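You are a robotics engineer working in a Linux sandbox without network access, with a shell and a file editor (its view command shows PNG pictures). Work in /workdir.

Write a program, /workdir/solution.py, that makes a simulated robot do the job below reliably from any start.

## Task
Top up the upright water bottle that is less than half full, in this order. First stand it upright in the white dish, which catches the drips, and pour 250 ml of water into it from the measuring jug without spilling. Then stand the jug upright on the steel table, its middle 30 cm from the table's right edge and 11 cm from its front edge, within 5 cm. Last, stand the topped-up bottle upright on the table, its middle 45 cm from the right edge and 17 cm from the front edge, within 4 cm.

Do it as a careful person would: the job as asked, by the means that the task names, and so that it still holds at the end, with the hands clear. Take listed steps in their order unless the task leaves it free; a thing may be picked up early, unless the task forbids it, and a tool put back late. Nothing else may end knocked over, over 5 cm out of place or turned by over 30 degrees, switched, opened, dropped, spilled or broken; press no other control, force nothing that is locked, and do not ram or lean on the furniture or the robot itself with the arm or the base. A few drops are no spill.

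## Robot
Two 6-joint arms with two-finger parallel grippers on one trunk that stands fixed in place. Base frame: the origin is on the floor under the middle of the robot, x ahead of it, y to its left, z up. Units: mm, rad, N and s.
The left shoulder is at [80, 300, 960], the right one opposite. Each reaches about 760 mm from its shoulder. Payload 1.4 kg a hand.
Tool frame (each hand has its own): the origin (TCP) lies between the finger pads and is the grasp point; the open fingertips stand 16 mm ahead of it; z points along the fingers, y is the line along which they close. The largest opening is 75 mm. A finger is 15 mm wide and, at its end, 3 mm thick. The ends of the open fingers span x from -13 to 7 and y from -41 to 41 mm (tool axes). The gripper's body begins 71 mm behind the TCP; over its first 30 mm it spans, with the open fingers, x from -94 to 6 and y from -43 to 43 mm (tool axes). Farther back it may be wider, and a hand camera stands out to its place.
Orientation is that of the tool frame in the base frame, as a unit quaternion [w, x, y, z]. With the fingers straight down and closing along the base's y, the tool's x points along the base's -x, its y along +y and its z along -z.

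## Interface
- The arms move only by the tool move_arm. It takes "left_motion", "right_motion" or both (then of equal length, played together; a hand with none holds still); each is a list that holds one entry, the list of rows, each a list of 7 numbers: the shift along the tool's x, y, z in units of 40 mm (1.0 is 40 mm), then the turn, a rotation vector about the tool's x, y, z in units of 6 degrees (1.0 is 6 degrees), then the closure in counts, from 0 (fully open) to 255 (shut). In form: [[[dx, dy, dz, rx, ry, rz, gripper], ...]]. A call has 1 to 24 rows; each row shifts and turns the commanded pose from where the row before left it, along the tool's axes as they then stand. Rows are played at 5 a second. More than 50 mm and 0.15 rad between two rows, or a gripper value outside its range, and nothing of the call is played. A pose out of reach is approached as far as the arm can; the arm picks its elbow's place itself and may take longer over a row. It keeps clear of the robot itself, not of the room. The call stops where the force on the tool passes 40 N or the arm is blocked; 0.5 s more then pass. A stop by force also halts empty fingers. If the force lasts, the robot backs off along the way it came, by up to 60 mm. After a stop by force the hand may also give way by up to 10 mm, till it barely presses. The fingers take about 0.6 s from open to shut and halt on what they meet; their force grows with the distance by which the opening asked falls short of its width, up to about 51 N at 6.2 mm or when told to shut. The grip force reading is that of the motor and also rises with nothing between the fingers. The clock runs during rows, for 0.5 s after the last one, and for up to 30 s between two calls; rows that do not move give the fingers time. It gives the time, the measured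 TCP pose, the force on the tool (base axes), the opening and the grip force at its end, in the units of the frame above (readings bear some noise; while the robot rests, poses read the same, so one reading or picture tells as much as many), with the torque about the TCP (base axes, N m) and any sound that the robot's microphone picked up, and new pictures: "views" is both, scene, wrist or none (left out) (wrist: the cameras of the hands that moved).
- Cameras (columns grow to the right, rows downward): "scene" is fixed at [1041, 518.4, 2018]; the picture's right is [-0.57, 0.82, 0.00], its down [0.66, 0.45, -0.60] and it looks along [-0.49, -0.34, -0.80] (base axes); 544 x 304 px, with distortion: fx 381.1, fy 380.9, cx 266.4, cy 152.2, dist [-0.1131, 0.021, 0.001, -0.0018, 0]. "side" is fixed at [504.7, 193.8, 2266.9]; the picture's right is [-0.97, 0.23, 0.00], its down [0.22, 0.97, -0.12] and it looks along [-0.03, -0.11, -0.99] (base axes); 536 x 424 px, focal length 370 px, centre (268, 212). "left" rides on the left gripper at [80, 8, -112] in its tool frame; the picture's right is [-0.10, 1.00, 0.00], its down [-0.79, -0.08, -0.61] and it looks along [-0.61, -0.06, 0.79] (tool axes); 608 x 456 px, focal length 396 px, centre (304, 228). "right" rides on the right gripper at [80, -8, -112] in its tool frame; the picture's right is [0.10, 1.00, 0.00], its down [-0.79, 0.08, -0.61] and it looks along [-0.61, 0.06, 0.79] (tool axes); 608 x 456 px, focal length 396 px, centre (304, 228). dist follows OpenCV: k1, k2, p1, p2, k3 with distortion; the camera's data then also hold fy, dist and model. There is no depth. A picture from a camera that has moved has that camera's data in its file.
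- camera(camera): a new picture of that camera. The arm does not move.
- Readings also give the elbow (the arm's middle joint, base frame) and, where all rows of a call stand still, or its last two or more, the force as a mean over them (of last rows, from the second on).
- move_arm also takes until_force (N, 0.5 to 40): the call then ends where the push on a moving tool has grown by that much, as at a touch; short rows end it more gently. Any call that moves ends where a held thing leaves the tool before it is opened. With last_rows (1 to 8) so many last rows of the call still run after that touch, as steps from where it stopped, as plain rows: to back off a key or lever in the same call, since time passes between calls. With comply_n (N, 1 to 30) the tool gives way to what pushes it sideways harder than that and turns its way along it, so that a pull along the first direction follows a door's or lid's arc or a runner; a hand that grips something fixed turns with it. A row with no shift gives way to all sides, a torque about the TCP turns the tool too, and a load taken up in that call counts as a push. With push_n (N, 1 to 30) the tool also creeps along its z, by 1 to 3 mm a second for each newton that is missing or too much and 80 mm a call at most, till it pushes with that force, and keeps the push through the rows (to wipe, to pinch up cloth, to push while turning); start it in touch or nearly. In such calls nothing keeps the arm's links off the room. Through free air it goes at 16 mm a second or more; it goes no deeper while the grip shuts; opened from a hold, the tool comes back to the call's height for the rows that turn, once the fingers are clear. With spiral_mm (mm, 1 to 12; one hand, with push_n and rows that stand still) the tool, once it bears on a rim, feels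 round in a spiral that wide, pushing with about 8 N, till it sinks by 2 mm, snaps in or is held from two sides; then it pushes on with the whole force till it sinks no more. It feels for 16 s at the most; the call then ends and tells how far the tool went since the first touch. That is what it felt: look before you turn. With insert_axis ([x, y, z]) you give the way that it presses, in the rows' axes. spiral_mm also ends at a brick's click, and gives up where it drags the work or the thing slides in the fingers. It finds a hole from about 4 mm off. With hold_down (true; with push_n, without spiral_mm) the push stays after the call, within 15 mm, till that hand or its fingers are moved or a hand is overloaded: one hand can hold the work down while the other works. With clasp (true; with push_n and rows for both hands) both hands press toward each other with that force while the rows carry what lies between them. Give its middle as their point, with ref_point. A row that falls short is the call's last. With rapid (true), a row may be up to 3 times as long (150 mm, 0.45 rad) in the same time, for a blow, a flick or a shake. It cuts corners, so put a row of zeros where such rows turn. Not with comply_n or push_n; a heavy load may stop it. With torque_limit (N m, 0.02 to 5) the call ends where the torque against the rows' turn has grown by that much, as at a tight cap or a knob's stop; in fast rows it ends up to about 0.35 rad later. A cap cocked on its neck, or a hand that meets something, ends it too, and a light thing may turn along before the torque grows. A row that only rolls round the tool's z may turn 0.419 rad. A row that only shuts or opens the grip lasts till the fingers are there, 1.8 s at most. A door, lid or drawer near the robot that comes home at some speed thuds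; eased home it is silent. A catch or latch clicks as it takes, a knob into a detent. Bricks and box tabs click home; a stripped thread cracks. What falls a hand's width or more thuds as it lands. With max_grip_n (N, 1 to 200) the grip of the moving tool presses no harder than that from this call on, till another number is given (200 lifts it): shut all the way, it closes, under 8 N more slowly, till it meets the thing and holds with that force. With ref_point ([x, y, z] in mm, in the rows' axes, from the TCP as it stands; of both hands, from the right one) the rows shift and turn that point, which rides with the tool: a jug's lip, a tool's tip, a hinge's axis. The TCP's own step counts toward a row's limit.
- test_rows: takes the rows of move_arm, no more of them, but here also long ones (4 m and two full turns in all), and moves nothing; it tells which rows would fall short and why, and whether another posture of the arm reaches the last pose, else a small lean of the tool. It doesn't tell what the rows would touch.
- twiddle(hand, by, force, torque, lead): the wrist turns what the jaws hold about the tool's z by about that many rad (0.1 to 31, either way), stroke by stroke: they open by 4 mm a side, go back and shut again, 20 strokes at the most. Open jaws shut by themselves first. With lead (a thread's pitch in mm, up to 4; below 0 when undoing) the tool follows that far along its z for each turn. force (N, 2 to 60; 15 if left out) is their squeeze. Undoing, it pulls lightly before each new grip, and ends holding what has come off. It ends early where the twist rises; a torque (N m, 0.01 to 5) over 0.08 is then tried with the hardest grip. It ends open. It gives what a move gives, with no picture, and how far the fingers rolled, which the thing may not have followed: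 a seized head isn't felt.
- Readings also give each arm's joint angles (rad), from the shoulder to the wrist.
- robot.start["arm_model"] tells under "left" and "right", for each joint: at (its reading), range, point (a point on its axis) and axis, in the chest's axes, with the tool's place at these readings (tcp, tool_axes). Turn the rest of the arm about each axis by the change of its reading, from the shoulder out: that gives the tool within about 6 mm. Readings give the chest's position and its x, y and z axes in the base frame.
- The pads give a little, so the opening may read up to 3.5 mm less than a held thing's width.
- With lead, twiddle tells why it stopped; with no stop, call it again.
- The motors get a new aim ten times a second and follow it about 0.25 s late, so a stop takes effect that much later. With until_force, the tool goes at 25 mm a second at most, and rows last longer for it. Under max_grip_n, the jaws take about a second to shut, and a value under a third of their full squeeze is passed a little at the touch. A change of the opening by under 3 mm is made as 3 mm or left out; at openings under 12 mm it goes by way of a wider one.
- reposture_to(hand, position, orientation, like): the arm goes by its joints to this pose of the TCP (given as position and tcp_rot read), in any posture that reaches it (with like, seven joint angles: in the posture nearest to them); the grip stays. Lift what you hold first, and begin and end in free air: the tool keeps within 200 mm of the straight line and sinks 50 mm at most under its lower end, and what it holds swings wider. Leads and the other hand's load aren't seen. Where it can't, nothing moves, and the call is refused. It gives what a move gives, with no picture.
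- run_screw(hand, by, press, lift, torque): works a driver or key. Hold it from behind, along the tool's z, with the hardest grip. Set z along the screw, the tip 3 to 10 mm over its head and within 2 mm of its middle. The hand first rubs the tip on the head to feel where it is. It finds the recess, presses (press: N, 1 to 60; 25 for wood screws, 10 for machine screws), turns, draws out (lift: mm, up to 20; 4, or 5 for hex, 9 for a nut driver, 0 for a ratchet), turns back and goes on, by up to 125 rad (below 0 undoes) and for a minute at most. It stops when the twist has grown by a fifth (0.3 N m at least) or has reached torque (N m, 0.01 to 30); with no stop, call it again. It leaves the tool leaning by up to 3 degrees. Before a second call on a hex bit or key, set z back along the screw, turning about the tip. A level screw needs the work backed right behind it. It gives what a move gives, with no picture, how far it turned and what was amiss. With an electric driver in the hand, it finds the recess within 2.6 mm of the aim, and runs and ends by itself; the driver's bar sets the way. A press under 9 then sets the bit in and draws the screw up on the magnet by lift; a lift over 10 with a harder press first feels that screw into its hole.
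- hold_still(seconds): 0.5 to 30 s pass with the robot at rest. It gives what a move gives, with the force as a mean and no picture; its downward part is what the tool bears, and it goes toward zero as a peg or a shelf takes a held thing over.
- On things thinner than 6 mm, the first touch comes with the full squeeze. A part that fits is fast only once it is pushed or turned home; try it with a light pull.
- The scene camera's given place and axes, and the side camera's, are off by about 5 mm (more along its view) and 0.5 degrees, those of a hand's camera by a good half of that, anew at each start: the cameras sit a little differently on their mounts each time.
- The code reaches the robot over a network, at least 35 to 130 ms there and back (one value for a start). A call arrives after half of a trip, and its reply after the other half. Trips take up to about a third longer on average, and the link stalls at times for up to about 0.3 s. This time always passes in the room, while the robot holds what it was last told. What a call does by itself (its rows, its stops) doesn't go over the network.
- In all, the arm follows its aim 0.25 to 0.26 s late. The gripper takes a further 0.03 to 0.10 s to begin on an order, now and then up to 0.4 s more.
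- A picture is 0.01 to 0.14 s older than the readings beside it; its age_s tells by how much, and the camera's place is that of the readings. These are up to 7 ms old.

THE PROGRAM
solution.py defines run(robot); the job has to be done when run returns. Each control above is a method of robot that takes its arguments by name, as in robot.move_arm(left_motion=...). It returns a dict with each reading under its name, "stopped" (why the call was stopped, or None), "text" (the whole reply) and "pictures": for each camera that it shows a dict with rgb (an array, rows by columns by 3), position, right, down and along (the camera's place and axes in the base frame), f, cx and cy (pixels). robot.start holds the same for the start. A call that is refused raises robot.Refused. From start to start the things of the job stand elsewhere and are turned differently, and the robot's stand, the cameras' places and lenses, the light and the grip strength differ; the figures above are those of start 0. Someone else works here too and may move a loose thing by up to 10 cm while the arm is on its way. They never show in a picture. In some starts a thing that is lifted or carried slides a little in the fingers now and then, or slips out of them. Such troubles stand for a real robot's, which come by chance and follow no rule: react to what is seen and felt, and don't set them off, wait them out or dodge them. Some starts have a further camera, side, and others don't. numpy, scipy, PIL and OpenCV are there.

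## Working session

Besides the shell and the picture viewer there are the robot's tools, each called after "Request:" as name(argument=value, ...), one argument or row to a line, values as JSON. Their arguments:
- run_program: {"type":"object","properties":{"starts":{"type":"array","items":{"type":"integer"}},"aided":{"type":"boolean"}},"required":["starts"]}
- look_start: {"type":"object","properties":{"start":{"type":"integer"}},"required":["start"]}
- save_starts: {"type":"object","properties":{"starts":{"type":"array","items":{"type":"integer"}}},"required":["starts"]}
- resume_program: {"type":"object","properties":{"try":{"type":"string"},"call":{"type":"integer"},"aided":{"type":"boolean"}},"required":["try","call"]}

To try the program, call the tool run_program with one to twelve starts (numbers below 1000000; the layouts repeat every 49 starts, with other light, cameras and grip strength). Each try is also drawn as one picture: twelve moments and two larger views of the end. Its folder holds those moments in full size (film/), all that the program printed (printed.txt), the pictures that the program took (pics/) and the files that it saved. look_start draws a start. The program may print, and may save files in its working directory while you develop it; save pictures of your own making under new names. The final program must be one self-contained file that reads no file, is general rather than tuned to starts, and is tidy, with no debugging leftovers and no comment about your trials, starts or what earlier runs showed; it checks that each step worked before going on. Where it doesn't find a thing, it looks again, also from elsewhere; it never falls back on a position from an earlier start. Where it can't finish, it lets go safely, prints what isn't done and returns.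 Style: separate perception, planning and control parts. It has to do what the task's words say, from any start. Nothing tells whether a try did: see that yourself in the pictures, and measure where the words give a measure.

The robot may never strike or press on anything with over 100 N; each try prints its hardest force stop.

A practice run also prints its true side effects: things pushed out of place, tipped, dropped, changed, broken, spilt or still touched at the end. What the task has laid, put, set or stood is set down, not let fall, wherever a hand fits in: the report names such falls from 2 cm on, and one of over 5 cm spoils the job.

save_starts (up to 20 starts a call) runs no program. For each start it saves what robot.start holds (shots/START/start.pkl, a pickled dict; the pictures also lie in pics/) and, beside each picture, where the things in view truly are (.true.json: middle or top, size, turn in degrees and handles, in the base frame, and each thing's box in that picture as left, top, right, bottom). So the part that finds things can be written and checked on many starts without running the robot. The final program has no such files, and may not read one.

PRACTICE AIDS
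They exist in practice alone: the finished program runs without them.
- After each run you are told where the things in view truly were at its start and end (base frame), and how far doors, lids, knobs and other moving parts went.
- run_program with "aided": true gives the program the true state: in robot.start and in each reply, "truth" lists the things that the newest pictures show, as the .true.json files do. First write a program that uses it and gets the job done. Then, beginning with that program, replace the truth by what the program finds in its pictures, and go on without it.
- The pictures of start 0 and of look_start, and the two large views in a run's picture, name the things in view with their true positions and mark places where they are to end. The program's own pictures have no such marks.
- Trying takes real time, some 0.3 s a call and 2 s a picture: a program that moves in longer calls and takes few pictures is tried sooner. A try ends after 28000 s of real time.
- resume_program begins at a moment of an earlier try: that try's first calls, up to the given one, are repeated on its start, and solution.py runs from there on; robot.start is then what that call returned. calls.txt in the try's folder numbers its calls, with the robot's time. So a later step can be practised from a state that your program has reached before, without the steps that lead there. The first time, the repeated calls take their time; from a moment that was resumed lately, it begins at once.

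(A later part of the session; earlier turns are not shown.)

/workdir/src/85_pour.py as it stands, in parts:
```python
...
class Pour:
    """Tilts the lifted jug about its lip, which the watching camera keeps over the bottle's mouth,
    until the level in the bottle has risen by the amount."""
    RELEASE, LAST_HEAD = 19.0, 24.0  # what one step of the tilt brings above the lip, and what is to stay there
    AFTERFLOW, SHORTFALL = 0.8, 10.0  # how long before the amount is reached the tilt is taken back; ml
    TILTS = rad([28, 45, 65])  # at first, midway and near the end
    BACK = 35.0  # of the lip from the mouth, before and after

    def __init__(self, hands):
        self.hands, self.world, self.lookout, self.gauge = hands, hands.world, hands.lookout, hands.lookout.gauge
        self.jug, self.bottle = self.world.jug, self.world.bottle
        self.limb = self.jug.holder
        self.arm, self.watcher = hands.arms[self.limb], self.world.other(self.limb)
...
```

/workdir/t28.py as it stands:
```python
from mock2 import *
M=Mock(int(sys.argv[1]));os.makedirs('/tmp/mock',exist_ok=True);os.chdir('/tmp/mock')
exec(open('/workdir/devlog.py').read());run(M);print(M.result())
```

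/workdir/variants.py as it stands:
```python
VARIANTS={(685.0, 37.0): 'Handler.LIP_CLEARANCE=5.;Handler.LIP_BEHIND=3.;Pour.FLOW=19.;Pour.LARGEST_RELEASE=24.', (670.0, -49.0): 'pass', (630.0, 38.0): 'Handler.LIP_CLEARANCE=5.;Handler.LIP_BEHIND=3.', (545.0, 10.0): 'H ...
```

```bash
cd /workdir; sed -i 's/AFTERFLOW, SHORTFALL = 0.8, 10.0/AFTERFLOW, SHORTFALL = 0.9, 10.0/' src/85_pour.py; cat src/60_plan.py
```

```text
# ======================================================================================
# Planning: clearances, views, routes, grips and places
# ======================================================================================

LIFT = {"bottle": 62.0, "jug": 35.0}

Grip = namedtuple("Grip", "frame seat stand_off opening force widths")
Grip.__doc__ = """The tool's poses in the thing's frame (to shut at, once shut, and to come from), the
opening to come with, the squeeze, and the range of openings that tell of a good hold."""


def unease(value, comfort):
    """0 where the value is comfortable, 1 where it is nil, and more below that."""
    return np.maximum(1 - value / comfort, 0) ** 2


def best_posture(cost, draws, width, size):
    """A search by random draws that close in on the best ones."""
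    for spread in np.geomspace(width, width / 5, 7):
        best = draws[np.argsort(cost(draws))[:size // 12]]
        parents = np.repeat(best, 12, 0)
        strides = RANDOM.normal(size=(len(parents), 1)) * 0.3 * (RANDOM.permutation(parents) - parents)
        draws = np.r_[best, parents + strides + RANDOM.normal(size=parents.shape) * spread]
    return draws[np.argmin(cost(draws))]


class Room:
    """What one limb and its load have to keep clear of."""
    FURNITURE = np.array([  # boxes from the table's corner
        [(0, -600, -900), (900, 1400, 0)],  # the table
        [(-30, -600, 0), (900, -10, 60)], [(100, -600, 0), (900, 70, 900)],  # the pump and its post
        [(285, 480, 0), (900, 1400, 130)], [(340, 370, 0), (900, 1400, 130)],  # the heap of bottles
        [(395, 0, 0), (900, 1400, 280)]])
    UNSEEN = np.array([[(-70, -60, 0), (400, 950, 240)]])
    TRUNK = np.array([[(-120, -370, 0), (130, 370, 1000)], [(-60, -60, 0), (60, 60, 2000)]])

    def __init__(self, world, limb, without=(), places=(), postures=None):
        """places are (thing, pose) pairs to come, postures those that the other limb will take.
        While a thing is missing, the hand keeps above all that may stand on the table."""
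        self.limb, other = limb, world.other(limb)
        boxes = self.FURNITURE if all(thing.found for thing in world.loose) else np.r_[self.FURNITURE, self.UNSEEN]
        self.boxes = np.r_[boxes + world.table.spot, self.TRUNK]
        things = [(thing, thing.pose) for thing in world.loose
                  if thing.found and thing not in without and thing.holder is not limb]
        self.solids = [(thing.shape, inverse(frame)) for thing, frame in things + list(places)]
        postures = other.posture[None] if postures is None else postures
        balls = other.balls(postures)
        self.arm = Balls(balls.centres.reshape(-1, 3), np.tile(balls.radii, len(postures)))

    def distance(self, points, table=True):
        boxes = self.boxes if table else self.boxes[1:]
        each = points[..., None, :]
        gaps = [box_distance(np.maximum(boxes[:, 0] - each, each - boxes[:, 1])).min(-1)]
        gaps += [shape.distance(apply(back, points)) for shape, back in self.solids]
        if len(self.arm.radii):
            gaps.append((pair_distances(points, self.arm.centres) - self.arm.radii).min(-1))
        return np.min(gaps, 0)

    def clearance(self, postures, opening=75.0, table=True):
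        balls = self.limb.balls(postures, opening)
        return (self.distance(balls.centres, table) - balls.radii).min(-1)

    def load_clearance(self, thing, frames):
        return self.distance(apply(frames, thing.shape.skin), table=False).min(-1)

    def strain(self, tools, opening, weight=0.0, centre=np.zeros(3)):
        """0 for tool poses that are easily reached and free, 1 or more for those that can't be used.
        The grips are high enough to clear the table."""
        chain = self.limb.chain
        postures, misses = self.limb.solve(tools)
        margin = np.minimum(chain.margin(postures), chain.margin(postures + weight * chain.sag(postures, centre)))
        gaps = self.clearance(postures, opening, table=False)
        return np.minimum(misses / 2 + unease(margin, 0.2) + unease(gaps, 25), 10)


def pair_distances(points, others):
    return np.sqrt(np.maximum(norm(points)[..., None] ** 2 + norm(others) ** 2 - 2 * points @ others.T, 0))


NOWHERE = np.zeros((0, 6))


def from_above(eyes):
    return 1.5 * unease(eyes[:, 2] - TABLE_HEIGHT, 380)


class Scout:
    """Plans where an empty hand goes to look, and by which route."""

    def __init__(self, world):
        self.world = world

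    def view(self, room, sights, liking, shunned=()):
        """A posture from which the sets of points show large, unhidden and against the bare table.
        liking rates the camera's place; shunned are places that were of no use."""
        limb = room.limb

        def cost(postures):
            cameras = limb.camera(postures)
            eyes = origin(cameras)
            total = (3 * unease(room.clearance(postures), 70) + unease(limb.chain.margin(postures), 0.15)
                     + 0.1 * norm(postures - limb.posture))
            total += sum(self._sight_cost(room, cameras, points) for points in sights) / len(sights)
            total += sum(2 * unease(norm(eyes - eye), 200) for eye in shunned)
            return total + liking(eyes)

        best = best_posture(cost, self._aimed_postures(limb, np.concatenate(sights).mean(0)), 0.06, 360)
        return limb.posture if cost(limb.posture[None])[0] < cost(best[None])[0] + 0.15 else best

    @staticmethod
    def _aimed_postures(limb, target):
        """Random postures that have the target in the clear part of the picture."""
        azimuths, dips, rolls, distances, offsets = RANDOM.uniform(
            (-1.6, 0.1, -2.1, 260, 0.1), (1.6, 1.4, 2.1, 560, 0.45), (2500, 5)).T
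        sights = tool_pose(target, bearing(target - limb.shoulder) + azimuths, dips)
        cameras = (sights @ standing(np.outer(-distances, UP), rolls + np.pi / 2)
                   @ pose(axes=rotation(np.outer(offsets, (-1, 0, 0)))))
        postures, misses = limb.chain.solve(cameras @ inverse(limb.mount))
        return np.r_[[limb.posture], postures[(misses < 30) & (limb.chain.margin(postures) > -0.15)]]

    def _sight_cost(self, room, cameras, points):
        points = points[::max(len(points) // 20, 1)]
        eyes = origin(cameras)[:, None]
        inside = room.limb.lens.depth_in_view(apply(inverse(cameras), points))
        hidden = np.clip(1 - inside / 25, 0, 1) + np.maximum(-inside, 0) / 500
        blocked = np.clip(1 - room.arm.sight_gaps(eyes, points[::5]).min(-1) / 20, 0, 1)
        screened = sum(np.clip(1 - screen.sight_gaps(eyes, points).min(-1) / 15, 0, 1).mean(1)
                       for screen in self._screens(points.mean(0)))
        rays = points - eyes
        behind = points + rays * ((points[:, 2] - TABLE_HEIGHT) / np.maximum(-rays[..., 2], 1))[..., None]
        x, y, _ = np.moveaxis(behind - self.world.table.spot, -1, 0)
        cluttered = np.clip(np.maximum.reduce([(x - 280) / 150, -y / 300, -x / 600, (y - 1300) / 300]), 0, 1)
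        distance = norm(rays.mean(1))
        return (4 * hidden.mean(1) + 2 * blocked.mean(1) + 3 * screened + 0.8 * cluttered.mean(1)
                + distance / 400 + 4 * unease(distance, 260))

    def _screens(self, target):
        """The standing things that may hide a target."""
        return [Balls(apply(thing.pose, thing.shape.axis[::2]), thing.shape.radius_at(thing.shape.axis[::2, 2]))
                for thing in (self.world.bottle, self.world.jug)
                if thing.found and not thing.holder and apart(thing.spot, target) > 60]

    def route(self, room, start, goal, opening):
        """Postures that lead to the goal, straight or by one or two stops, or None."""
        def corners(stops):
            rows = np.c_[np.tile(start, (len(stops), 1)), stops, np.tile(goal, (len(stops), 1))]
            return rows.reshape(len(stops), -1, 6)

        def clearances(stops, count):
            ways, shares = corners(stops)[:, :, None], np.linspace(0, 1, count)[:, None]
            return room.clearance(ways[:, :-1] + np.diff(ways, axis=1) * shares, opening).reshape(len(stops), -1)

        def cost(stops):
            ways = corners(stops)
            return (norm(np.diff(ways, axis=1)).sum(1) + 3 * (unease(clearances(stops, 9), 40) ** 2).sum(1)
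                    + 10 * unease(room.limb.chain.margin(ways[:, 1:-1]), 0.1).sum(1))

        gaps = clearances(np.zeros((1, 0)), 50)[0]
        ends = min(gaps[0], gaps[-1])
        if gaps.min() > min(30, ends - 3):
            return goal[None]
        for count in (1, 2, 2):
            shares = RANDOM.uniform(size=(300, count, 1))
            scatter = RANDOM.normal(size=(300, count, 6)) * RANDOM.uniform(0.1, 0.6, (300, 1, 1))
            draws = (start + (goal - start) * np.sort(shares, 1) + scatter).reshape(300, -1)
            stops = best_posture(cost, draws, 0.15, 72)
            if clearances(stops[None], 25).min() > min(15, ends - 5):
                return corners(stops[None])[0, 1:]
        return None


class Handler:
    """Plans how the things are gripped, slid, carried and put."""
    NECK_HEIGHT, NECK_PITCHES, NECK_TURNS = 224.0, rad([15, 5, -5]), rad(np.arange(-60, 61, 10))
    BAR, BAR_TURN = np.array([-94.6, 0.0, 93.0]), rad(-3.9)  # of the handle, and of the fingers that lie flat on it
    CENTRES = {"dish": np.zeros(3), "bottle": np.array([0.0, 0.0, 60.0]), "jug": np.array([0.0, 0.0, 45.0])}
    JUG_WEIGHT, SLIDING_LOAD, POUR_TILTS = 7.3, 1.5, rad([25, 45, 70])
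    LIP_BEHIND, LIP_CLEARANCE = 3.0, 5.0  # from the middle of the mouth, and from the bottle

    def __init__(self, world):
        self.world = world
        self.pourer = world.limbs["right"]
        frame = self._pinch(self.BAR, np.pi + self.BAR_TURN, rad(2.2), 1, rad(14)) @ pose((0, 0, 7))
        self.handle_grip = Grip(frame, frame, frame @ pose((0, 0, -80)), 42, 200, (6, 17))

    def room(self, limb, *without):
        return Room(self.world, limb, without, postures=NOWHERE)

    def _held_strain(self, room, thing, frames, grips, weight):
        return room.strain(frames @ grips, 25, weight, apply(inverse(grips), self.CENTRES[thing.name]))

    @staticmethod
    def _pinch(point, outward, slant, side, pitch):
        """A tool that closes across a slanted wall, coming along it from one side."""
        lean = pose(axes=rotation((0, slant, 0)))
        return standing(point, outward) @ lean @ tool_pose((0, 0, 0), side * np.pi / 2, pitch)

    def _rim_pinches(self, shape, angles, sides, pitches):
        radius, height = shape.RIM
        points = heading(angles) * radius + np.outer(height - 5 * np.tan(pitches), UP)
        return self._pinch(points, angles, shape.SLANT, sides, pitches) @ pose((0, 0, 4))

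    # ----- the dish

    def dish_stroke(self, spot):
        """The limb, the pinch of the rim and the end pose that best slide the dish to a spot. A far rim
        is pinched askew; the dish swings into line then, and is turned back on its way."""
        dish, options = self.world.dish, []
        angles, sides, pitches, skews = combinations(
            rad(np.arange(0, 360, 15)), (-1, 1), rad([39, 48, 58]), rad([0, 14, 28]))
        seats = self._rim_pinches(DISH, angles, sides, pitches)
        grips = pose(origin(seats), rotation(np.outer(sides * skews, UP)) @ seats[:, :3, :3])
        stand_offs = shifted(grips @ pose((0, 0, -25)), UP * 30)
        swung, end = dish.pose @ grips @ inverse(seats), pose(spot)
        tools = [dish.pose @ stand_offs, dish.pose @ grips, line_between(swung, end, 2)[:, 0] @ seats,
                 end @ seats, end @ seats @ inverse(grips) @ stand_offs]
        for limb in self.world.limbs.values():
            room = self.room(limb, dish)
            strains = np.max([room.strain(each, 42) for each in tools], 0)
            costs = strains + 0.8 * skews + 0.1 * (pitches < rad(45)) + unease(room.load_clearance(dish, swung), 12)
            best = np.argmin(costs)
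            options.append((costs[best], strains[best], limb, best))
        _, strain, limb, best = min(options, key=lambda option: option[0])
        if strain > 2:
            raise Setback("the dish is out of reach")
        return limb, Grip(grips[best], seats[best], stand_offs[best], 42, 20, (1, 14)), end

    # ----- the bottle

    def neck_grip(self, spot, weight):
        """The limb and the grip that best take the bottle to this spot."""
        bottle, options = self.world.bottle, []
        for limb in self.world.limbs.values():
            room = self.room(limb, bottle)
            for pitch in self.NECK_PITCHES:
                tools = self._neck_tools(limb, bottle.spot, pitch)
                costs = self._neck_costs(room, bottle.spot, tools, weight)
                later = self._neck_costs(room, spot, self._neck_tools(limb, spot, pitch), weight)
                options.append((costs.min() + later.min() + 0.3 * (self.NECK_PITCHES[0] - pitch), limb,
                                inverse(bottle.pose) @ tools[np.argmin(costs)]))
        cost, limb, frame = min(options, key=lambda option: option[0])
        if cost > 8:
            raise Setback("the bottle or its place is out of reach")
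        return limb, Grip(frame, frame, frame @ pose((0, 0, -80)), 75, 25, (18, 36))

    def _neck_tools(self, limb, spot, pitch):
        return tool_pose(spot + UP * self.NECK_HEIGHT, bearing(spot - limb.shoulder) + self.NECK_TURNS, pitch)

    def _neck_costs(self, room, spot, tools, weight):
        centres = apply(inverse(tools), spot + self.CENTRES["bottle"])
        azimuths = wrap(bearing(tools[:, :3, 2]) - bearing(spot - room.limb.shoulder))
        return (room.strain(tools, 75, weight, centres) + room.strain(tools @ pose((0, 0, -80)), 75)
                + 0.3 * room.strain(shifted(tools, UP * LIFT["bottle"]), 25, weight, centres) + 0.2 * azimuths ** 2)

    def bottle_pose(self, spot):
        """The held bottle's upright pose at a spot, turned to suit the limb."""
        bottle = self.world.bottle
        limb, grip = bottle.holder, inverse(bottle.frame)
        frames = standing(spot, bearing(spot - limb.shoulder) + self.NECK_TURNS - bearing(grip[:3, 2]))
        return frames[np.argmin(self._neck_costs(self.room(limb, bottle), spot, frames @ grip, limb.weight))]

    # ----- the jug

    def handle_strain(self, frames, doubt=rad(4)):
        """How hard it is to lift the jug by its handle at these poses, if it may be turned by so much more."""
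        room, grip, jug = self.room(self.pourer, self.world.jug), self.handle_grip, self.world.jug
        frames = frames[..., None, :, :] @ standing((0, 0, 0), np.array([-doubt, doubt]))
        return np.max([
            room.strain(frames @ grip.stand_off, grip.opening), room.strain(frames @ grip.frame, grip.opening),
            self._held_strain(room, jug, shifted(frames, UP * LIFT["jug"]), grip.frame, self.JUG_WEIGHT)], (0, -1))

    def jug_stroke(self):
        """A pinch of the rim, and the path on which it slides the jug so that the handle can be taken."""
        jug = self.world.jug
        room = self.room(self.pourer, jug)
        angles, sides, pitches = combinations(rad(np.r_[-135:-30:15, 45:150:15]), (-1, 1), rad([15, 25, 40, 55]))
        grips = self._rim_pinches(JUG, angles, sides, pitches)
        strains = np.maximum(room.strain(jug.pose @ grips, 42), room.strain(jug.pose @ shifted(grips, UP * 55), 42))
        strains += 0.4 * (pitches < rad(20))
        usable = np.argsort(strains)[:np.clip((strains < 0.7).sum(), 1, 36)]
        grips, strains = grips[usable], strains[usable]

        paths, costs = self._jug_paths(room)
        totals = costs[:, None] + strains + 3 * self._held_strain(room, jug, paths[:, -1:], grips, self.SLIDING_LOAD)
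        best = np.unravel_index(np.argsort(totals, None)[:80], totals.shape)
        paths, grips = paths[best[0]], grips[best[1]]
        tools = paths @ grips[:, None]
        strains = np.maximum(room.strain(tools, 10).max(1), room.strain(shifted(tools[:, -1], UP * 55), 42))
        pick = np.argmin(totals[best] + 3 * strains)
        if strains[pick] > 1 or norm(step_between(jug.pose, paths[pick, -1])) < 0.1:
            raise Setback("the jug can't be turned to the hand")
        return Grip(grips[pick], grips[pick], shifted(grips[pick], UP * 55), 42, 200, (1, 14)), paths[pick]

    def _jug_paths(self, room):
        """Ways to slide and turn the standing jug, and how ill each brings its handle to the hand."""
        jug = self.world.jug
        toward = unit((self.pourer.shoulder - jug.spot) * (1, 1, 0))
        shifts = np.r_[np.outer((0, 40, 80), toward), [(0, -50, 0), (0, 50, 0), (50, 0, 0)]]
        picks, turns = combinations(np.arange(len(shifts)), rad(np.arange(-150, 151, 15)))
        shares = np.array([0.25, 0.5, 0.75, 1])
        paths = standing(jug.spot + shifts[picks, None] * shares[:, None], yaw_of(jug.pose) + np.outer(turns, shares))
        ends = paths[:, -1]
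        left, tight = self.handle_strain(ends), self.handle_strain(ends, doubt=rad(20))
        askew = np.abs(wrap(yaw_of(ends) - bearing(origin(ends) - self.pourer.shoulder) - np.pi / 2))
        edge = origin(ends)[:, 0] - self.world.table.spot[0]
        return paths, (2 * np.minimum(left, 1) + 0.7 * np.minimum(tight, 1) + askew * np.where(left > 0.5, 1, 0.15)
                       + norm(shifts[picks]) / 200 + 0.05 * np.abs(turns)
                       + 2 * unease(room.load_clearance(jug, paths).min(1), 15)
                       + 2 * unease(edge - min(40, edge[0] - 25), 25))

    def jug_pose(self):
        """The pose at the jug's goal that suits the arm and leaves room for the bottle."""
        world, jug = self.world, self.world.jug
        goal = world.table.spot + JUG_GOAL
        xs, ys, turns = combinations((-25, 0, 25), (-30, -15, 0, 15), rad(np.arange(45, 150, 15)))
        frames = standing(goal + np.c_[xs, ys, 0 * xs], bearing(goal - self.pourer.shoulder) + turns)
        frames = frames @ pose(-JUG.MIDDLE)
        room = Room(world, self.pourer, [jug], [(world.bottle, pose(world.table.spot + BOTTLE_GOAL))], NOWHERE)
        costs = (self.handle_strain(frames) + unease(room.load_clearance(jug, frames), 45) + np.hypot(xs, ys) / 60
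                 + 0.1 * np.abs(turns - np.pi / 2))
        return frames[np.argmin(costs)]

    @classmethod
    def pouring_pose(cls, mouth, azimuth, tilt, back=0.0):
        """The jug with its lip over the mouth, as low as is safely clear of the bottle, or so far back and up."""
        turn = rotation((0, tilt, 0))
        wall = (resampled(JUG.FRONT, 2)[0] - JUG.LIP) @ turn.T - (cls.LIP_BEHIND, 0, 0)
        radii, heights = BOTTLE.samples.T
        under = np.abs(wall[:, :1]) < radii + cls.LIP_CLEARANCE / 2
        rise = np.where(under, heights - BOTTLE.MOUTH[2] - wall[:, 2:], 0).max() + cls.LIP_CLEARANCE
        lip = mouth - (cls.LIP_BEHIND + back) * heading(azimuth) + (rise + 0.6 * back) * UP
        return standing(lip, azimuth) @ pose(axes=turn) @ pose(-JUG.LIP)

    def pouring_azimuth(self, spot):
        """The direction in which the spout best points at a bottle on this spot, and the strain of that."""
        turns = rad(np.arange(45, 101, 11))
        azimuths, room = bearing(spot - self.pourer.shoulder) + turns, self.room(self.pourer, *self.world.loose)
        strains = np.max([
            self._held_strain(room, self.world.jug, self.pouring_pose(spot + BOTTLE.MOUTH, azimuths, tilt),
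                              self.handle_grip.frame, self.JUG_WEIGHT - 2.5 * tilt) for tilt in self.POUR_TILTS], 0)
        best = np.argmin(strains + 0.1 * np.abs(turns - rad(78)))
        return azimuths[best], strains[best]

    # ----- what is carried

    def carry_route(self, thing, start, end):
        """Poses that take a held thing from start to end, by a detour where that is easier."""
        limb = thing.holder
        room, grip = Room(self.world, limb), inverse(thing.frame)
        if apart(origin(start), origin(end)) < 40:
            return end[None]
        middle = line_between(start, end, 2)[0]
        detours = lattice((-100, -50, 0, 50), (-120, -60, 0, 60), (0, 50))
        vias = shifted(middle, detours)
        paths = np.concatenate([line_between(start, vias, 5), line_between(vias, end, 5)], 1)
        gaps = room.load_clearance(thing, paths)
        strains = self._held_strain(room, thing, paths, grip, limb.weight)
        best = np.argmin((unease(gaps, 20) + strains).sum(1) + norm(detours) / 100)
        if gaps[best].min() < min(0, gaps[best, 0], gaps[best, -1]) - 3:
            raise Setback(f"there is no free way for the {thing.name}")
        return paths[best]


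class Layout:
    """Plans where the dish stands for pouring and at the end, and where the bottle has room beside it.
    The dish is moved only where that is needed, and ends within its leeway."""
    TOUCHING = 93.0  # between the middles of the dish and the bottle
    BOTHER = 0.3  # the cost of moving the dish, which grows each time

    def __init__(self, world, handler):
        self.world, self.handler = world, handler
        self.drawn, self.moves = np.zeros(3), 0  # how far the robot itself has moved the dish, and how often

    def dish_spot(self, pouring, bottle_stays):
        """Where the dish should stand next, or None if it is best left where it is."""
        world, dish = self.world, self.world.dish
        spots = dish.spot + disc(160, 4)
        if bottle_stays:
            costs = self._home_costs(spots) + self._gap_costs(spots, world.bottle.spot[None])[:, 0]
        else:
            costs = self._end_costs(spots, world.table.spot + BOTTLE_GOAL + disc(BOTTLE_LEEWAY, 4)).min(1)
        if pouring:
            costs += self._pouring_costs(spots)
        room = self.handler.room(self.handler.pourer, dish)
        gaps = np.min([room.distance(dish.spot + share * (spots - dish.spot) + UP * 35, table=False)
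                       for share in (0.35, 0.7, 1)], 0) - 61
        costs[1:] += (self.BOTHER * 1.5 ** self.moves + apart(spots, dish.spot) / 1000 + unease(gaps, 12)
                      + self._standing_costs(spots, world.limbs.values(), 700)
                      + unease(apart(spots, world.table.spot + JUG_GOAL) - 90, 70))[1:]
        best = np.argmin(costs)
        return spots[best] * (1, 1, 0) + UP * TABLE_HEIGHT if best else None

    def bottle_spot(self):
        """The bottle's best spot at its goal; a free one nearby for as long as the dish is in the way."""
        world, bottle = self.world, self.world.bottle
        spots = world.table.spot + BOTTLE_GOAL + disc(130, 3)
        room = self.handler.room(self.handler.pourer, bottle, world.dish)
        limbs = [bottle.holder] if bottle.holder else world.limbs.values()
        costs = (self._end_costs(world.dish.spot[None], spots)[0] + self._standing_costs(spots, limbs, 730)
                 + 2 * unease(room.distance(spots + UP * 100, table=False) - 32, 25))
        return spots[np.argmin(costs)]

    def _standing_costs(self, spots, limbs, reach):
        """For spots near the table's edge or near the end of the limbs' reach."""
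        distances = np.min([apart(spots, limb.shoulder) for limb in limbs], 0)
        return unease(reach - distances, 50) + 2 * unease(spots[:, 0] - self.world.table.spot[0] - 35, 25)

    def _pouring_costs(self, spots):
        shoulder, dish = self.handler.pourer.shoulder, self.world.dish.spot + DISH.FLOOR
        ways, toward = np.arange(160, -41, -10), unit((shoulder - dish) * (1, 1, 0))
        strains = [self.handler.pouring_azimuth(dish + way * toward)[1] for way in ways]
        return 2 * np.interp(apart(spots, shoulder) + 6, apart(dish, shoulder) - ways, strains)

    def _home_costs(self, dishes):
        off = apart(dishes, self.world.dish.spot - self.drawn)
        return np.minimum(2 * unease(DISH_LEEWAY - off, 16), 3 + off / 100) + off / 1000

    def _gap_costs(self, dishes, bottles):
        return 3 * unease(pair_distances(dishes[:, :2], bottles[:, :2]) - self.TOUCHING, 16)

    def _end_costs(self, dishes, bottles):
        """How ill the job ends if the bottle is put on each spot while the dish stands on each. The dish
        may be moved back after that."""
        ends = self.world.dish.spot - self.drawn + disc(DISH_LEEWAY, 4)
        back = 1.5 * self.BOTHER + (self._home_costs(ends)[:, None] + self._gap_costs(ends, bottles)).min(0)
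        off = apart(bottles, self.world.table.spot + BOTTLE_GOAL)
        goal_costs = np.where(off < BOTTLE_LEEWAY - 6, 2.5 * unease(BOTTLE_LEEWAY - off, 22), 6) + off / 200
        return goal_costs + self._gap_costs(dishes, bottles) + np.minimum(self._home_costs(dishes)[:, None], back)
```

```bash
cd /workdir; cat src/30_edges.py src/50_world.py
```

```text
# ======================================================================================
# Perception: pictures, and the fit of a shape's contours to their edges
# ======================================================================================

# The own gripper in the left hand's picture, wide open and shut (the right one is mirrored).
FINGERS_OPEN = np.array([
    [(197, 188), (158, 238), (36, 350), (25, 378), (100, 456), (207, 456), (208, 205)],
    [(403, 170), (447, 218), (557, 303), (603, 380), (560, 456), (432, 456), (397, 200)]])
FINGERS_SHUT = np.array([
    [(299, 178), (275, 228), (197, 335), (186, 362), (170, 456), (315, 456), (305, 195)],
    [(305, 178), (335, 226), (418, 318), (440, 372), (520, 456), (315, 456), (300, 195)]])
RACK = np.array([(110, 424), (305, 418), (305, 366), (590, 348), (560, 456), (110, 456)])
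RACK_SHUT = np.array([(90, 412), (175, 378), (450, 356), (525, 395), (525, 456), (90, 456)])


class Picture:
    """One camera picture with its lens, the pixels not hidden by the hand, and its edges."""

    def __init__(self, name, data, opening=75.0, scale=1.0):
        self.name = name
        self.frame = pose(data["position"], nearest_rotation(np.c_[data["right"], data["down"], data["along"]]))
        self.focal = np.array([data["f"], data.get("fy", data["f"])]) * scale
        self.centre = np.array([data["cx"], data["cy"]]) * scale - 0.5
        self.distortion = data.get("dist")
        self.rgb = cv2.resize(np.asarray(data["rgb"], np.uint8), None, fx=scale, fy=scale, interpolation=cv2.INTER_AREA)
        self.log = np.log(cv2.GaussianBlur(self.rgb.astype(np.float32), (0, 0), 0.8) + 20)
        self.clear = self._clear_pixels(opening)
        self._maps = {}

    def _clear_pixels(self, opening):
        hidden = np.zeros((456, 608), np.uint8)
        share = np.clip(opening / 75, 0, 1)
        for part in [*(FINGERS_OPEN * share + FINGERS_SHUT * (1 - share)), RACK * share + RACK_SHUT * (1 - share)]:
            cv2.fillPoly(hidden, [np.int32(part)], 1)
        hidden = cv2.flip(hidden, 1) if self.name == "right" else hidden
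        hidden = cv2.dilate(hidden, cv2.getStructuringElement(cv2.MORPH_ELLIPSE, (27, 27)))
        hidden = cv2.resize(hidden, self.rgb.shape[1::-1], interpolation=cv2.INTER_NEAREST)
        hidden[:3], hidden[-3:], hidden[:, :3], hidden[:, -3:] = 1, 1, 1, 1
        return hidden == 0

    def pixels(self, points):
        """Where points, given in the camera's frame, show."""
        xy = points[..., :2] / np.maximum(points[..., 2:], 1.0)
        if self.distortion is not None:
            k1, k2, p1, p2, k3 = self.distortion
            x, y = xy[..., 0], xy[..., 1]
            r2 = np.minimum(x * x + y * y, 1.5)
            scale = 1 + r2 * (k1 + r2 * (k2 + r2 * k3))
            xy = np.stack([x * scale + 2 * p1 * x * y + p2 * (r2 + 2 * x * x),
                           y * scale + 2 * p2 * x * y + p1 * (r2 + 2 * y * y)], -1)
        return xy * self.focal + self.centre

    def lookup(self, image, pixels):
        """The nearest pixel's value; the border's for what lies outside."""
        rows, columns = self.clear.shape
        return image[..., np.clip(np.rint(pixels[..., 1]), 0, rows - 1).astype(int),
                     np.clip(np.rint(pixels[..., 0]), 0, columns - 1).astype(int)]

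    def sees(self, points, blockers=()):
        """Which points show. blockers are (solid, pose in the camera's frame) pairs."""
        seen = (points[..., 2] > 30) & self.lookup(self.clear, self.pixels(points))
        for solid, frame in blockers:
            back = inverse(frame)
            seen &= ~solid.covers(origin(back), apply(back, points.reshape(-1, 3)), margin=3).reshape(seen.shape)
        return seen

    def depth_in_view(self, points):
        """How many pixels the points show inside the clear part of the picture (below 0 outside)."""
        if "depth" not in self._maps:
            inner, outer = (cv2.distanceTransform(np.uint8(mask), cv2.DIST_L2, 3) for mask in (self.clear, ~self.clear))
            self._maps["depth"] = inner - outer
        pixels = self.pixels(points)
        beyond = norm(pixels - np.clip(pixels, 0, self.clear.shape[::-1]))
        return np.maximum(self.lookup(self._maps["depth"], pixels) - beyond, -1000) - 1000 * (points[..., 2] < 30)

    def sample(self, pixels):
        """Log colours at sub-pixel places (an array of rows by columns by 2)."""
        pixels = np.ascontiguousarray(np.clip(pixels, -9999, 9999), np.float32)
        return cv2.remap(self.log, pixels, None, cv2.INTER_LINEAR, borderMode=cv2.BORDER_REPLICATE)

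    def strength(self, kinds, pixels, normals, offsets):
        """Evidence (0 to 1) for each contour point at each offset along its outward normal."""
        along = normals[:, ::-1] * (1, -1)
        line = pixels[:, None] + offsets[:, None] * normals[:, None]

        def band(across):
            places = line + across * normals[:, None]
            return [self.sample(places + side * along[:, None]) for side in (-2, 0, 2)]

        def mean(across):
            return sum(band(across)) / 3

        before, middle, after = band(0)
        middle = (before + middle + after) / 3
        return edge_evidence(kinds[:, None], mean(-1) - mean(1), (after - before) / 2,
                             middle - mean(-2.5), middle - mean(2.5))

    def coarse_map(self, kind, sector):
        """Evidence near each pixel for a contour whose normal lies in one of 16 sectors."""
        sector %= 16 if kind in (BRIGHT, BLUE) else 8
        if (kind, sector) not in self._maps:
            normal = heading(sector * np.pi / 8)[:2]
            along = normal[::-1] * (1, -1)

            def moved(image, by):
                return cv2.warpAffine(image, np.c_[np.eye(2), -by], image.shape[1::-1],
                                      borderMode=cv2.BORDER_REPLICATE)

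            before, after = moved(self.log, -2 * along), moved(self.log, 2 * along)
            mean = (before + self.log + after) / 3
            sides = [mean - moved(mean, side * normal) for side in (-2.5, 2.5)] if kind >= RIDGE else [0, 0]
            evidence = edge_evidence(kind, moved(mean, -normal) - moved(mean, normal),
                                     (after - before) / 2, *sides)
            evidence = cv2.GaussianBlur(cv2.dilate(evidence, np.ones((3, 3))), (0, 0), 1.2)
            evidence -= 0.7 * cv2.blur(evidence, (21, 21))
            self._maps[kind, sector] = np.where(self.clear, evidence, 0.04).astype(np.float16)
        return self._maps[kind, sector]


def edge_evidence(kinds, fall, drift, over_inside, over_outside):
    """Rates colour changes across (fall) and along (drift) a contour, by the contour's kind."""
    def size(change):
        return np.sqrt(np.einsum("...c,...c->...", change, change) / 3)

    def light(change):
        return (change[..., 0] + change[..., 1] + change[..., 2]) / 3

    rules = {
        EDGE: lambda: size(fall) / 0.05,
        BRIGHT: lambda: light(fall) / 0.10,
        BLUE: lambda: np.maximum(fall[..., 2] - fall[..., 0], 0) / 0.14 + size(fall) / 0.16,
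        RIDGE: lambda: np.minimum(light(over_inside), light(over_outside)) / 0.035,
        GLINT: lambda: (np.abs(light(over_inside + over_outside)) - np.abs(light(over_inside - over_outside))
                        + 2 * size(drift)) / 0.2,
    }
    value = sum((kinds == kind) * rules[kind]() for kind in np.unique(kinds).tolist())
    value = np.maximum(value - size(drift) / 0.12, 0).astype(np.float32)
    return value / (1 + value)


class Outline:
    """The visible contour points of a shape in a picture, and how they move with its pose."""

    def __init__(self, picture, shape, frame, blockers=()):
        """frame is the shape's pose in the camera's frame."""
        points, normals, kinds = shape.contours(origin(inverse(frame)))
        seen = apply(frame, points)
        keep = picture.sees(seen, blockers)
        self.share = keep.mean() if len(keep) else 0.0
        points, self.kinds, seen = points[keep], kinds[keep], seen[keep]
        self.pixels = picture.pixels(seen)
        self.normals = unit((normals[keep] @ frame[:3, :3].T)[:, :2])
        axes = np.broadcast_to(np.eye(3), (len(seen), 3, 3))
        motion = np.concatenate([axes, np.cross(axes, points[:, None])], 1) @ frame[:3, :3].T
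        steps = np.array([0.1, 0.1, 0.1, 1e-3, 1e-3, 1e-3])[:, None]
        self.flow = (picture.pixels(seen[:, None] + motion * steps) - self.pixels[:, None]) / steps

    def coarse_scores(self, picture, steps):
        """How well the contours meet edges after each of these small steps of the pose."""
        pixels = self.pixels + np.einsum("hk,nkc->hnc", steps, self.flow)
        sectors = np.rint(np.arctan2(self.normals[:, 1], self.normals[:, 0]) * 8 / np.pi).astype(int) % 16
        total = np.zeros(len(steps))
        for kind, sector in set(zip(self.kinds.tolist(), sectors.tolist())):
            group = (self.kinds == kind) & (sectors == sector)
            total += picture.lookup(picture.coarse_map(kind, sector), pixels[:, group]).sum(1, dtype=float)
        return total / max(len(self.pixels), 1)

    def matches(self, picture, reach):
        """For each point: the offset (pixels) to the best edge within reach, and its evidence."""
        offsets = np.arange(-reach - 0.5, reach + 0.6, 0.5)
        evidence = picture.strength(self.kinds, self.pixels, self.normals, offsets)
        inner = evidence[:, 1:-1]
        peaks = inner * (inner >= evidence[:, :-2]) * (inner >= evidence[:, 2:])
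        best = 1 + np.argmax(peaks * np.exp(-0.5 * (offsets[1:-1] / reach) ** 2), 1)
        low, top, high = (evidence[np.arange(len(best)), best + k] for k in (-1, 0, 1))
        fine = np.clip(0.25 * (high - low) / np.maximum(2 * top - low - high, 1e-6), -0.25, 0.25)
        return offsets[best] + fine, peaks[np.arange(len(best)), best - 1]


Fit = namedtuple("Fit", "frame information pull score share surprise")
Fit.__doc__ = """A shape's fitted pose in the camera's frame. information and pull are the normal
equations of the edges alone, for a step from that pose; share tells how much of the contours is
in view, and surprise how many standard deviations the pose lies off the expected one."""


def refine_fit(picture, shape, expected, spread, step, blockers=(), reaches=(4, 3, 2, 1.5, 1.5)):
    """Draws a shape's contours onto the nearest edges, beginning a step off the expected pose."""
    prior = np.linalg.inv(spread)
    for reach in reaches:
        outline = Outline(picture, shape, nudged(expected, step), blockers)
        if len(outline.pixels) < 12:
            return None
        offsets, evidence = outline.matches(picture, reach)
        rows = np.einsum("nkc,nc->nk", outline.flow, outline.normals)
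        change = np.zeros(6)
        for _ in range(4):
            closeness = 1 / (1 + ((offsets - rows @ change) / (0.5 * reach)) ** 2) ** 2
            weights = evidence ** 2 * closeness * min(1.0, 100 / len(rows)) / 0.8 ** 2
            information = rows.T @ (rows * weights[:, None])
            pull = rows.T @ (weights * (offsets + rows @ step))
            change = np.linalg.solve(information + prior, pull) - step
        step = step + change
    beside = picture.strength(outline.kinds, outline.pixels, outline.normals, shape.BESIDE)
    score = np.mean(evidence * np.sqrt(closeness)) - 0.7 * np.mean(beside)
    return Fit(nudged(expected, step), information, pull - information @ step, score, outline.share,
               np.sqrt(step @ prior @ step))


def fit_shape(picture, shape, expected, spread, blockers=(), tries=4):
    """The best fit of a shape near its expected pose (with covariance spread), or None."""
    outline = Outline(picture, shape, expected, blockers)
    if len(outline.pixels) < 12:
        return None
    root = np.linalg.cholesky(spread)
    gain = np.einsum("nkc,kj->jnc", outline.flow, root).reshape(6, -1) / np.sqrt(len(outline.pixels))
    axes, sizes, _ = np.linalg.svd(gain, full_matrices=False)
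    root = root @ axes

    def rate(draws):
        return outline.coarse_scores(picture, draws @ root.T) - 0.004 * (draws ** 2).sum(-1)

    draws = np.r_[np.zeros((1, 6)), RANDOM.normal(size=(int(np.clip(np.prod(1 + sizes[:3]) * 3, 100, 5000)), 6))]
    draws[:, :3] *= 1.3
    scores, seeds = rate(draws), []
    for _ in range(tries):
        best = draws[np.argmax(scores)]
        scores[norm((draws - best) * sizes) < 6] = -9
        for width in (3.0, 2.0, 1.5, 1.0):
            near = best + np.r_[np.zeros((1, 6)), RANDOM.normal(size=(80, 6)) * np.minimum(width / (sizes + 1e-9), 0.7)]
            best = near[np.argmax(rate(near))]
        if all(norm((best - seed) * sizes) > 1.5 for seed in seeds):
            seeds.append(best)
        if scores.max() == -9:
            break
    fits = [refine_fit(picture, shape, expected, spread, root @ seed, blockers) for seed in seeds]
    return max(filter(None, fits), key=lambda fit: fit.score - 0.004 * fit.surprise ** 2, default=None)


def scan(picture, shape, plane, low, high, blockers, count):
    """The likeliest poses (in the camera's frame) of a shape that stands on a part of a plane."""
    tile, found = 60, []
    offsets = lattice(np.arange(-30, 30, 4), np.arange(-30, 30, 4), (-8, 0, 8))
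    for middle in lattice(*(np.arange(low[k] + tile / 2, high[k] + tile / 2, tile) for k in (0, 1))):
        if picture.sees(apply(plane, middle + shape.skin)).mean() < 0.4:
            continue
        outline = Outline(picture, shape, plane @ pose(middle), blockers)
        scores = outline.coarse_scores(picture, np.c_[offsets, 0 * offsets]) * np.sqrt(outline.share)
        found.append((scores.max(), middle + offsets[np.argmax(scores)]))
    spots = []
    for _, spot in sorted(found, key=lambda entry: -entry[0]):
        if all(apart(spot, other) > 20 for other in spots):
            spots.append(spot)
    return [plane @ pose(spot) for spot in spots[:count]]


def tinted_share(picture, shape, frame, blockers):
    """How much of a shape's middle shows in the right colour."""
    points = apply(frame, shape.axis)
    colours = picture.sample(picture.pixels(points)[None])[0]
    blueness = colours[:, 2] - colours[:, 0]
    wrong = (blueness < shape.BLUENESS[0]) | (blueness > shape.BLUENESS[1])
    return 1 - np.mean(wrong & picture.sees(points, blockers))


YAWS = rad(np.arange(0, 360, 3))


def yaw_votes(picture, frame, blockers):
    """For the jug turned by each of YAWS about the frame's z: the evidence that its handle shows as a
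    pale band, and that its rim bulges to the spout."""
    frames = frame @ standing((0, 0, 0), YAWS)
    eyes = origin(inverse(frames))[:, None]
    points, _, reach = JUG.bar_sides(eyes)
    middles = picture.pixels(apply(frames, points))
    halves = picture.pixels(apply(frames, points + reach)) - middles
    inside = sum(picture.sample(middles + side * (halves - unit(halves))) for side in (-1, 0, 1)) / 3
    outside = np.maximum(*(picture.sample(middles + side * (halves + 2.5 * unit(halves))) for side in (-1, 1)))
    seen = picture.sees(apply(frames, points), [*blockers, (JUG, frame)])
    votes = (np.clip((inside - outside)[..., 0] / 0.1, -1, 1) * seen).mean(1)
    for shape, weight in ((JUG, 0.7), (BARE_JUG, -0.7)):
        points, directions = shape.front_rim
        normals = unit((np.cross(points - eyes, directions) @ frames[:, :3, :3].swapaxes(1, 2))[..., :2]).reshape(-1, 2)
        points = apply(frames, points).reshape(-1, 3)
        ridges = picture.strength(np.full(len(points), RIDGE), picture.pixels(points), normals, np.arange(-1.0, 2))
        votes += weight * (ridges.max(1) * picture.sees(points, blockers)).reshape(len(YAWS), -1).mean(1)
    return votes


# ======================================================================================
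# Perception: one estimate of the things' poses and of the errors of both arms
# ======================================================================================

TABLE_HEIGHT = 890.0


def variances(shift, turn):
    """The covariance of a pose from its standard deviations in mm and degrees."""
    return np.diag(np.r_[np.broadcast_to(shift, 3), rad(np.broadcast_to(turn, 3))] ** 2)


class Limb:
    """One arm: its readings, its load, and the errors of its base, joints, play and camera mount."""
    BASE, JOINTS, PLAY, MOUNT = (slice(k, k + 6) for k in range(0, 24, 6))
    PLAY_SPREAD = variances(2, 0.4)
    SPREAD = block_diag(variances(5, 0.5), np.diag(rad([0.8, 1, 1, 2.6, 2.3, 2.7]) ** 2), PLAY_SPREAD,
                        variances(2.5, 0.4))
    WRIST_DROOP, UNREAD_SAG = rad(1.5), 0.1
    FINGER_BALLS = np.array([(0, 2, 7, 9), (-6, 5, -14, 16), (-20, 4, -46, 28)])  # x, y, z, radius
    HAND_BALLS = np.array([(-44, 0, -100, 58), (83, 0, -121, 30), (35, 0, -120, 30), (-43, 0, -165, 45)])

    def __init__(self, hand, start, block):
        self.hand, self.block = hand, block
        chest = pose(start["chest position"], nearest_rotation(np.transpose(start["chest axes"])))
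        self.chain = Chain(start["arm_model"][hand], chest)
        self.shoulder = self.chain.points[0]
        self.error = np.zeros(24)
        self.error[self.JOINTS][3] = self.WRIST_DROOP
        self.weight, self.centre = 0.0, np.zeros(3)
        self.lead = 0.0  # of the command, to bear the weight
        self.read(start)
        self.lens = Picture(hand, start["pictures"][hand])
        self.mount = inverse(self.chain.forward(self.posture)[0]) @ self.lens.frame

    def read(self, reply):
        self.posture = np.array(reply[self.hand + "_joint angles"])[Chain.JOINTS]
        self.opening, self.squeeze = reply[self.hand + "_gripper_width"], reply[self.hand + "_finger_force"]

    def _part(self, which):
        return nudged(np.eye(4), self.error[which])

    def _base(self):
        return pose(self.shoulder) @ self._part(self.BASE) @ pose(-self.shoulder)

    def _offsets(self, posture):
        sag = self.weight * self.chain.sag(posture, self.centre) if self.weight else 0
        return self.error[self.JOINTS] - self.UNREAD_SAG * sag

    def _forward(self, posture):
        posture = self.posture if posture is None else posture
        tool, points, axes = self.chain.forward(posture + self._offsets(posture))
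        return self._base() @ tool @ self._part(self.PLAY), points, axes

    def tool(self, posture=None):
        """Where the tool truly is at a read posture, by default the present one."""
        return self._forward(posture)[0]

    def camera(self, posture=None):
        return self.tool(posture) @ self.mount @ self._part(self.MOUNT)

    def solve(self, tools):
        """The postures that have to be read for these true tool poses, and their misses."""
        postures, misses = self.chain.solve(inverse(self._base()) @ tools @ inverse(self._part(self.PLAY)))
        return postures - self._offsets(postures), misses

    def balls(self, posture=None, opening=None):
        """Balls that enclose the hand and the arm."""
        tool, points, _ = self._forward(posture)
        finger = self.FINGER_BALLS + (0, (self.opening if opening is None else opening) / 2, 0, 0)
        hand = np.r_[finger, finger * (1, -1, 1, 1), self.HAND_BALLS]
        elbow, wrist = points[..., 2, :], points[..., 3, :]
        arm = [wrist + (elbow - wrist) * share for share in (0, 0.33, 0.67, 1)]
        return Balls(np.concatenate([apply(tool, hand[:, :3]), np.stack(arm, -2)], -2), np.r_[hand[:, 3], [48] * 4])

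    def effects(self, on_camera):
        """How each error moves the tool, or the camera, along the room's axes."""
        tool, points, axes = self._forward(None)
        return np.c_[adjoint(pose(self.shoulder)), np.c_[np.cross(points, axes), axes].T, adjoint(tool),
                     adjoint(self.camera()) * on_camera]


class Thing:
    """A thing's frame is given in the room, or in the tool of the limb that holds it."""

    def __init__(self, name, shape, block):
        self.name, self.shape, self.block = name, shape, block
        self.frame, self.holder = np.eye(4), None
        self.found = self.sure = False
        self.first_eye = None  # from where it was found, till a look from elsewhere confirms it

    @property
    def pose(self):
        return self.holder.tool() @ self.frame if self.holder else self.frame

    @property
    def spot(self):
        return origin(self.pose)

    def sighted(self, eye, anew):
        if anew and not self.holder:
            self.found, self.sure, self.first_eye = True, False, eye
        elif self.shape is not BARE_JUG and (self.first_eye is None or norm(eye - self.first_eye) > 80):
            self.sure, self.first_eye = True, None

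    def slide(self, size):
        """The covariance of a held thing's slide, which turns it about the fingers."""
        lever = adjoint(inverse(self.frame))
        return size ** 2 * lever @ variances((2.5, 0.5, 2.5), (0.6, 2.2, 2)) @ lever.T


class World:
    """An extended Kalman filter over the errors of the limbs and the poses of the things."""

    def __init__(self, start):
        self.limbs = {hand: Limb(hand, start, slice(24 * k, 24 * k + 24)) for k, hand in enumerate(HANDS)}
        shapes = {"table": TABLE, "dish": DISH, "bottle": BOTTLE, "jug": BARE_JUG}
        self.table, self.dish, self.bottle, self.jug = (
            Thing(name, shapes[name], slice(48 + 6 * k, 54 + 6 * k)) for k, name in enumerate(shapes))
        self.loose = [self.dish, self.bottle, self.jug]
        self.spread = block_diag(Limb.SPREAD, Limb.SPREAD, np.eye(24))
        self.clock = start["clock"]
        self.place(self.table, pose((475, -530, TABLE_HEIGHT)), variances((80, 80, 0.2), (0.02, 0.02, 0.1)))
        self.table.found = False

    def other(self, limb):
        return next(other for other in self.limbs.values() if other is not limb)

    def held_by(self, limb):
        return next((thing for thing in self.loose if thing.holder is limb), None)

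    def read(self, reply):
        """Takes new readings. As an arm moves, its play changes and its load may shift."""
        self.clock = reply["clock"]
        for limb in self.limbs.values():
            before = limb.posture
            limb.read(reply)
            kept = np.exp(-norm(limb.posture - before) / 0.7)
            play = np.arange(len(self.spread))[limb.block][Limb.PLAY]
            limb.error[Limb.PLAY] *= kept
            self.spread[play] *= kept
            self.spread[:, play] *= kept
            self.spread[np.ix_(play, play)] += (1 - kept ** 2) * Limb.PLAY_SPREAD
            if self.held_by(limb):
                self.loosen(self.held_by(limb), (1 - kept) * self.held_by(limb).slide(0.7))

    def loosen(self, thing, spread):
        self.spread[thing.block, thing.block] += spread

    def place(self, thing, frame, spread, holder=None):
        """Sets a thing's pose anew, with no ties to the other estimates."""
        thing.frame, thing.holder, thing.found, thing.sure = frame, holder, True, holder is not None
        self.spread[thing.block], self.spread[:, thing.block] = 0, 0
        self.loosen(thing, spread)

    def stand(self, thing, spot, yaw, deviation):
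        """Notes that a thing stands near this spot: on the table, or the bottle in the dish."""
        height = TABLE_HEIGHT + (DISH.FLOOR[2] if thing is self.bottle and self.over_dish(spot) else 0)
        self.place(thing, standing((spot[0], spot[1], height), yaw), variances(
            (deviation, deviation, 0.7), (0.3, 0.3, 0.5 if thing.shape.ROUND else min(deviation, 15))))

    def turn(self, thing, yaw, deviation):
        """Notes how a standing thing is turned."""
        change = standing((0, 0, 0), yaw - yaw_of(thing.frame))
        thing.frame = thing.frame @ change
        self.spread[thing.block] = adjoint(change).T @ self.spread[thing.block]
        self.spread[:, thing.block] = self.spread[:, thing.block] @ adjoint(change)
        self.loosen(thing, variances(0, (0, 0, deviation)))

    def attach(self, thing, limb, seat):
        """Notes that the fingers have shut on a thing, and have turned and centred it as at the seat,
        which is a pose of the tool in the thing's frame."""
        tool = limb.tool()
        turn = bearing(tool[:3, 1]) - bearing((thing.pose @ seat)[:3, 1])
        frame = inverse(tool) @ standing(origin(tool), turn) @ shifted(thing.pose, -origin(tool))
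        self.place(thing, shifted(frame, apply(frame, origin(seat)) * (0, -1, 0)), variances(0.5, 0.5), limb)
        self.loosen(thing, thing.slide(1))

    def over_dish(self, spot):
        return self.dish.found and apart(spot, self.dish.spot) < DISH.SLACK + 12

    def expectation(self, limb, thing):
        """The thing's pose in the limb's camera, and how each error changes it."""
        effects = np.zeros((6, len(self.spread)))
        effects[:, limb.block] -= limb.effects(on_camera=True)
        if thing.holder:
            effects[:, thing.holder.block] += thing.holder.effects(on_camera=False)
        effects = adjoint(inverse(thing.pose)) @ effects
        effects[:, thing.block] = np.eye(6)
        return inverse(limb.camera()) @ thing.pose, effects

    def forecast(self, limb, thing):
        """The thing's pose in the limb's camera, with its covariance."""
        frame, effects = self.expectation(limb, thing)
        return frame, effects @ self.spread @ effects.T + self._fit_spread(thing, frame)

    def _fit_spread(self, thing, frame, share=1.0):
        """The errors that all of a fit's points have in common; the distance is told by the size."""
        if thing is self.table:
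            return variances(0.7, 0.15)
        spread = variances(0.5, (0.5, 0.5, 0.8 if thing.holder else 2.0))
        sight = origin(inverse(frame)) * 0.006 / max(share, 0.4) ** 2
        spread[:3, :3] += np.outer(sight, sight)
        return spread

    def absorb(self, limb, thing, fit):
        total = np.zeros(len(self.spread))
        for _ in range(3):
            frame, effects = self.expectation(limb, thing)
            spread = effects @ self.spread @ effects.T + self._fit_spread(thing, frame, fit.share)
            gain = self.spread @ effects.T @ np.linalg.inv(np.eye(6) + fit.information @ spread)
            change = gain @ (fit.pull + fit.information @ (step_between(frame, fit.frame) + effects @ total)) - total
            total += change
            for each in self.limbs.values():
                each.error += change[each.block]
            for each in [self.table, *self.loose]:
                each.frame = nudged(each.frame, change[each.block])
        self.spread -= gain @ fit.information @ effects @ self.spread
        self.spread = (self.spread + self.spread.T) / 2
```

```bash
cd /workdir; export OMP_NUM_THREADS=1 OPENBLAS_NUM_THREADS=1; echo 'VARIANTS={}' > variants.py; cat build.sh wd.py; ./build.sh devlog.py variants.py; timeout 200 python3 t28.py 4 | tail -5; grep "POUR tilt" log.txt | tail -22 | cut -c1-120; rm -rf /tmp/src_b4; cp -r src /tmp/src_b4
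```

```text
#!/bin/bash
# ./build.sh [extra dev files]  -> solution.py ; with no args the final file
cd /workdir
if [ $# -eq 0 ]; then cat src/*.py > solution.py; else cat wd.py src/*.py "$@" > solution.py; fi
python3 -m py_compile solution.py && wc -l solution.py
import signal
def _timeout(*_): raise SystemExit('watchdog')
signal.signal(signal.SIGALRM,_timeout); signal.alarm(4200)
2360 solution.py
Done: poured 254 ml.
clock 255 real 52
OK   in 257 spill 0 jug 9/6 bottle 0 dish 0/0 t 255 cpu 50 calls 234 pics 72
grep: log.txt: No such file or directory
```

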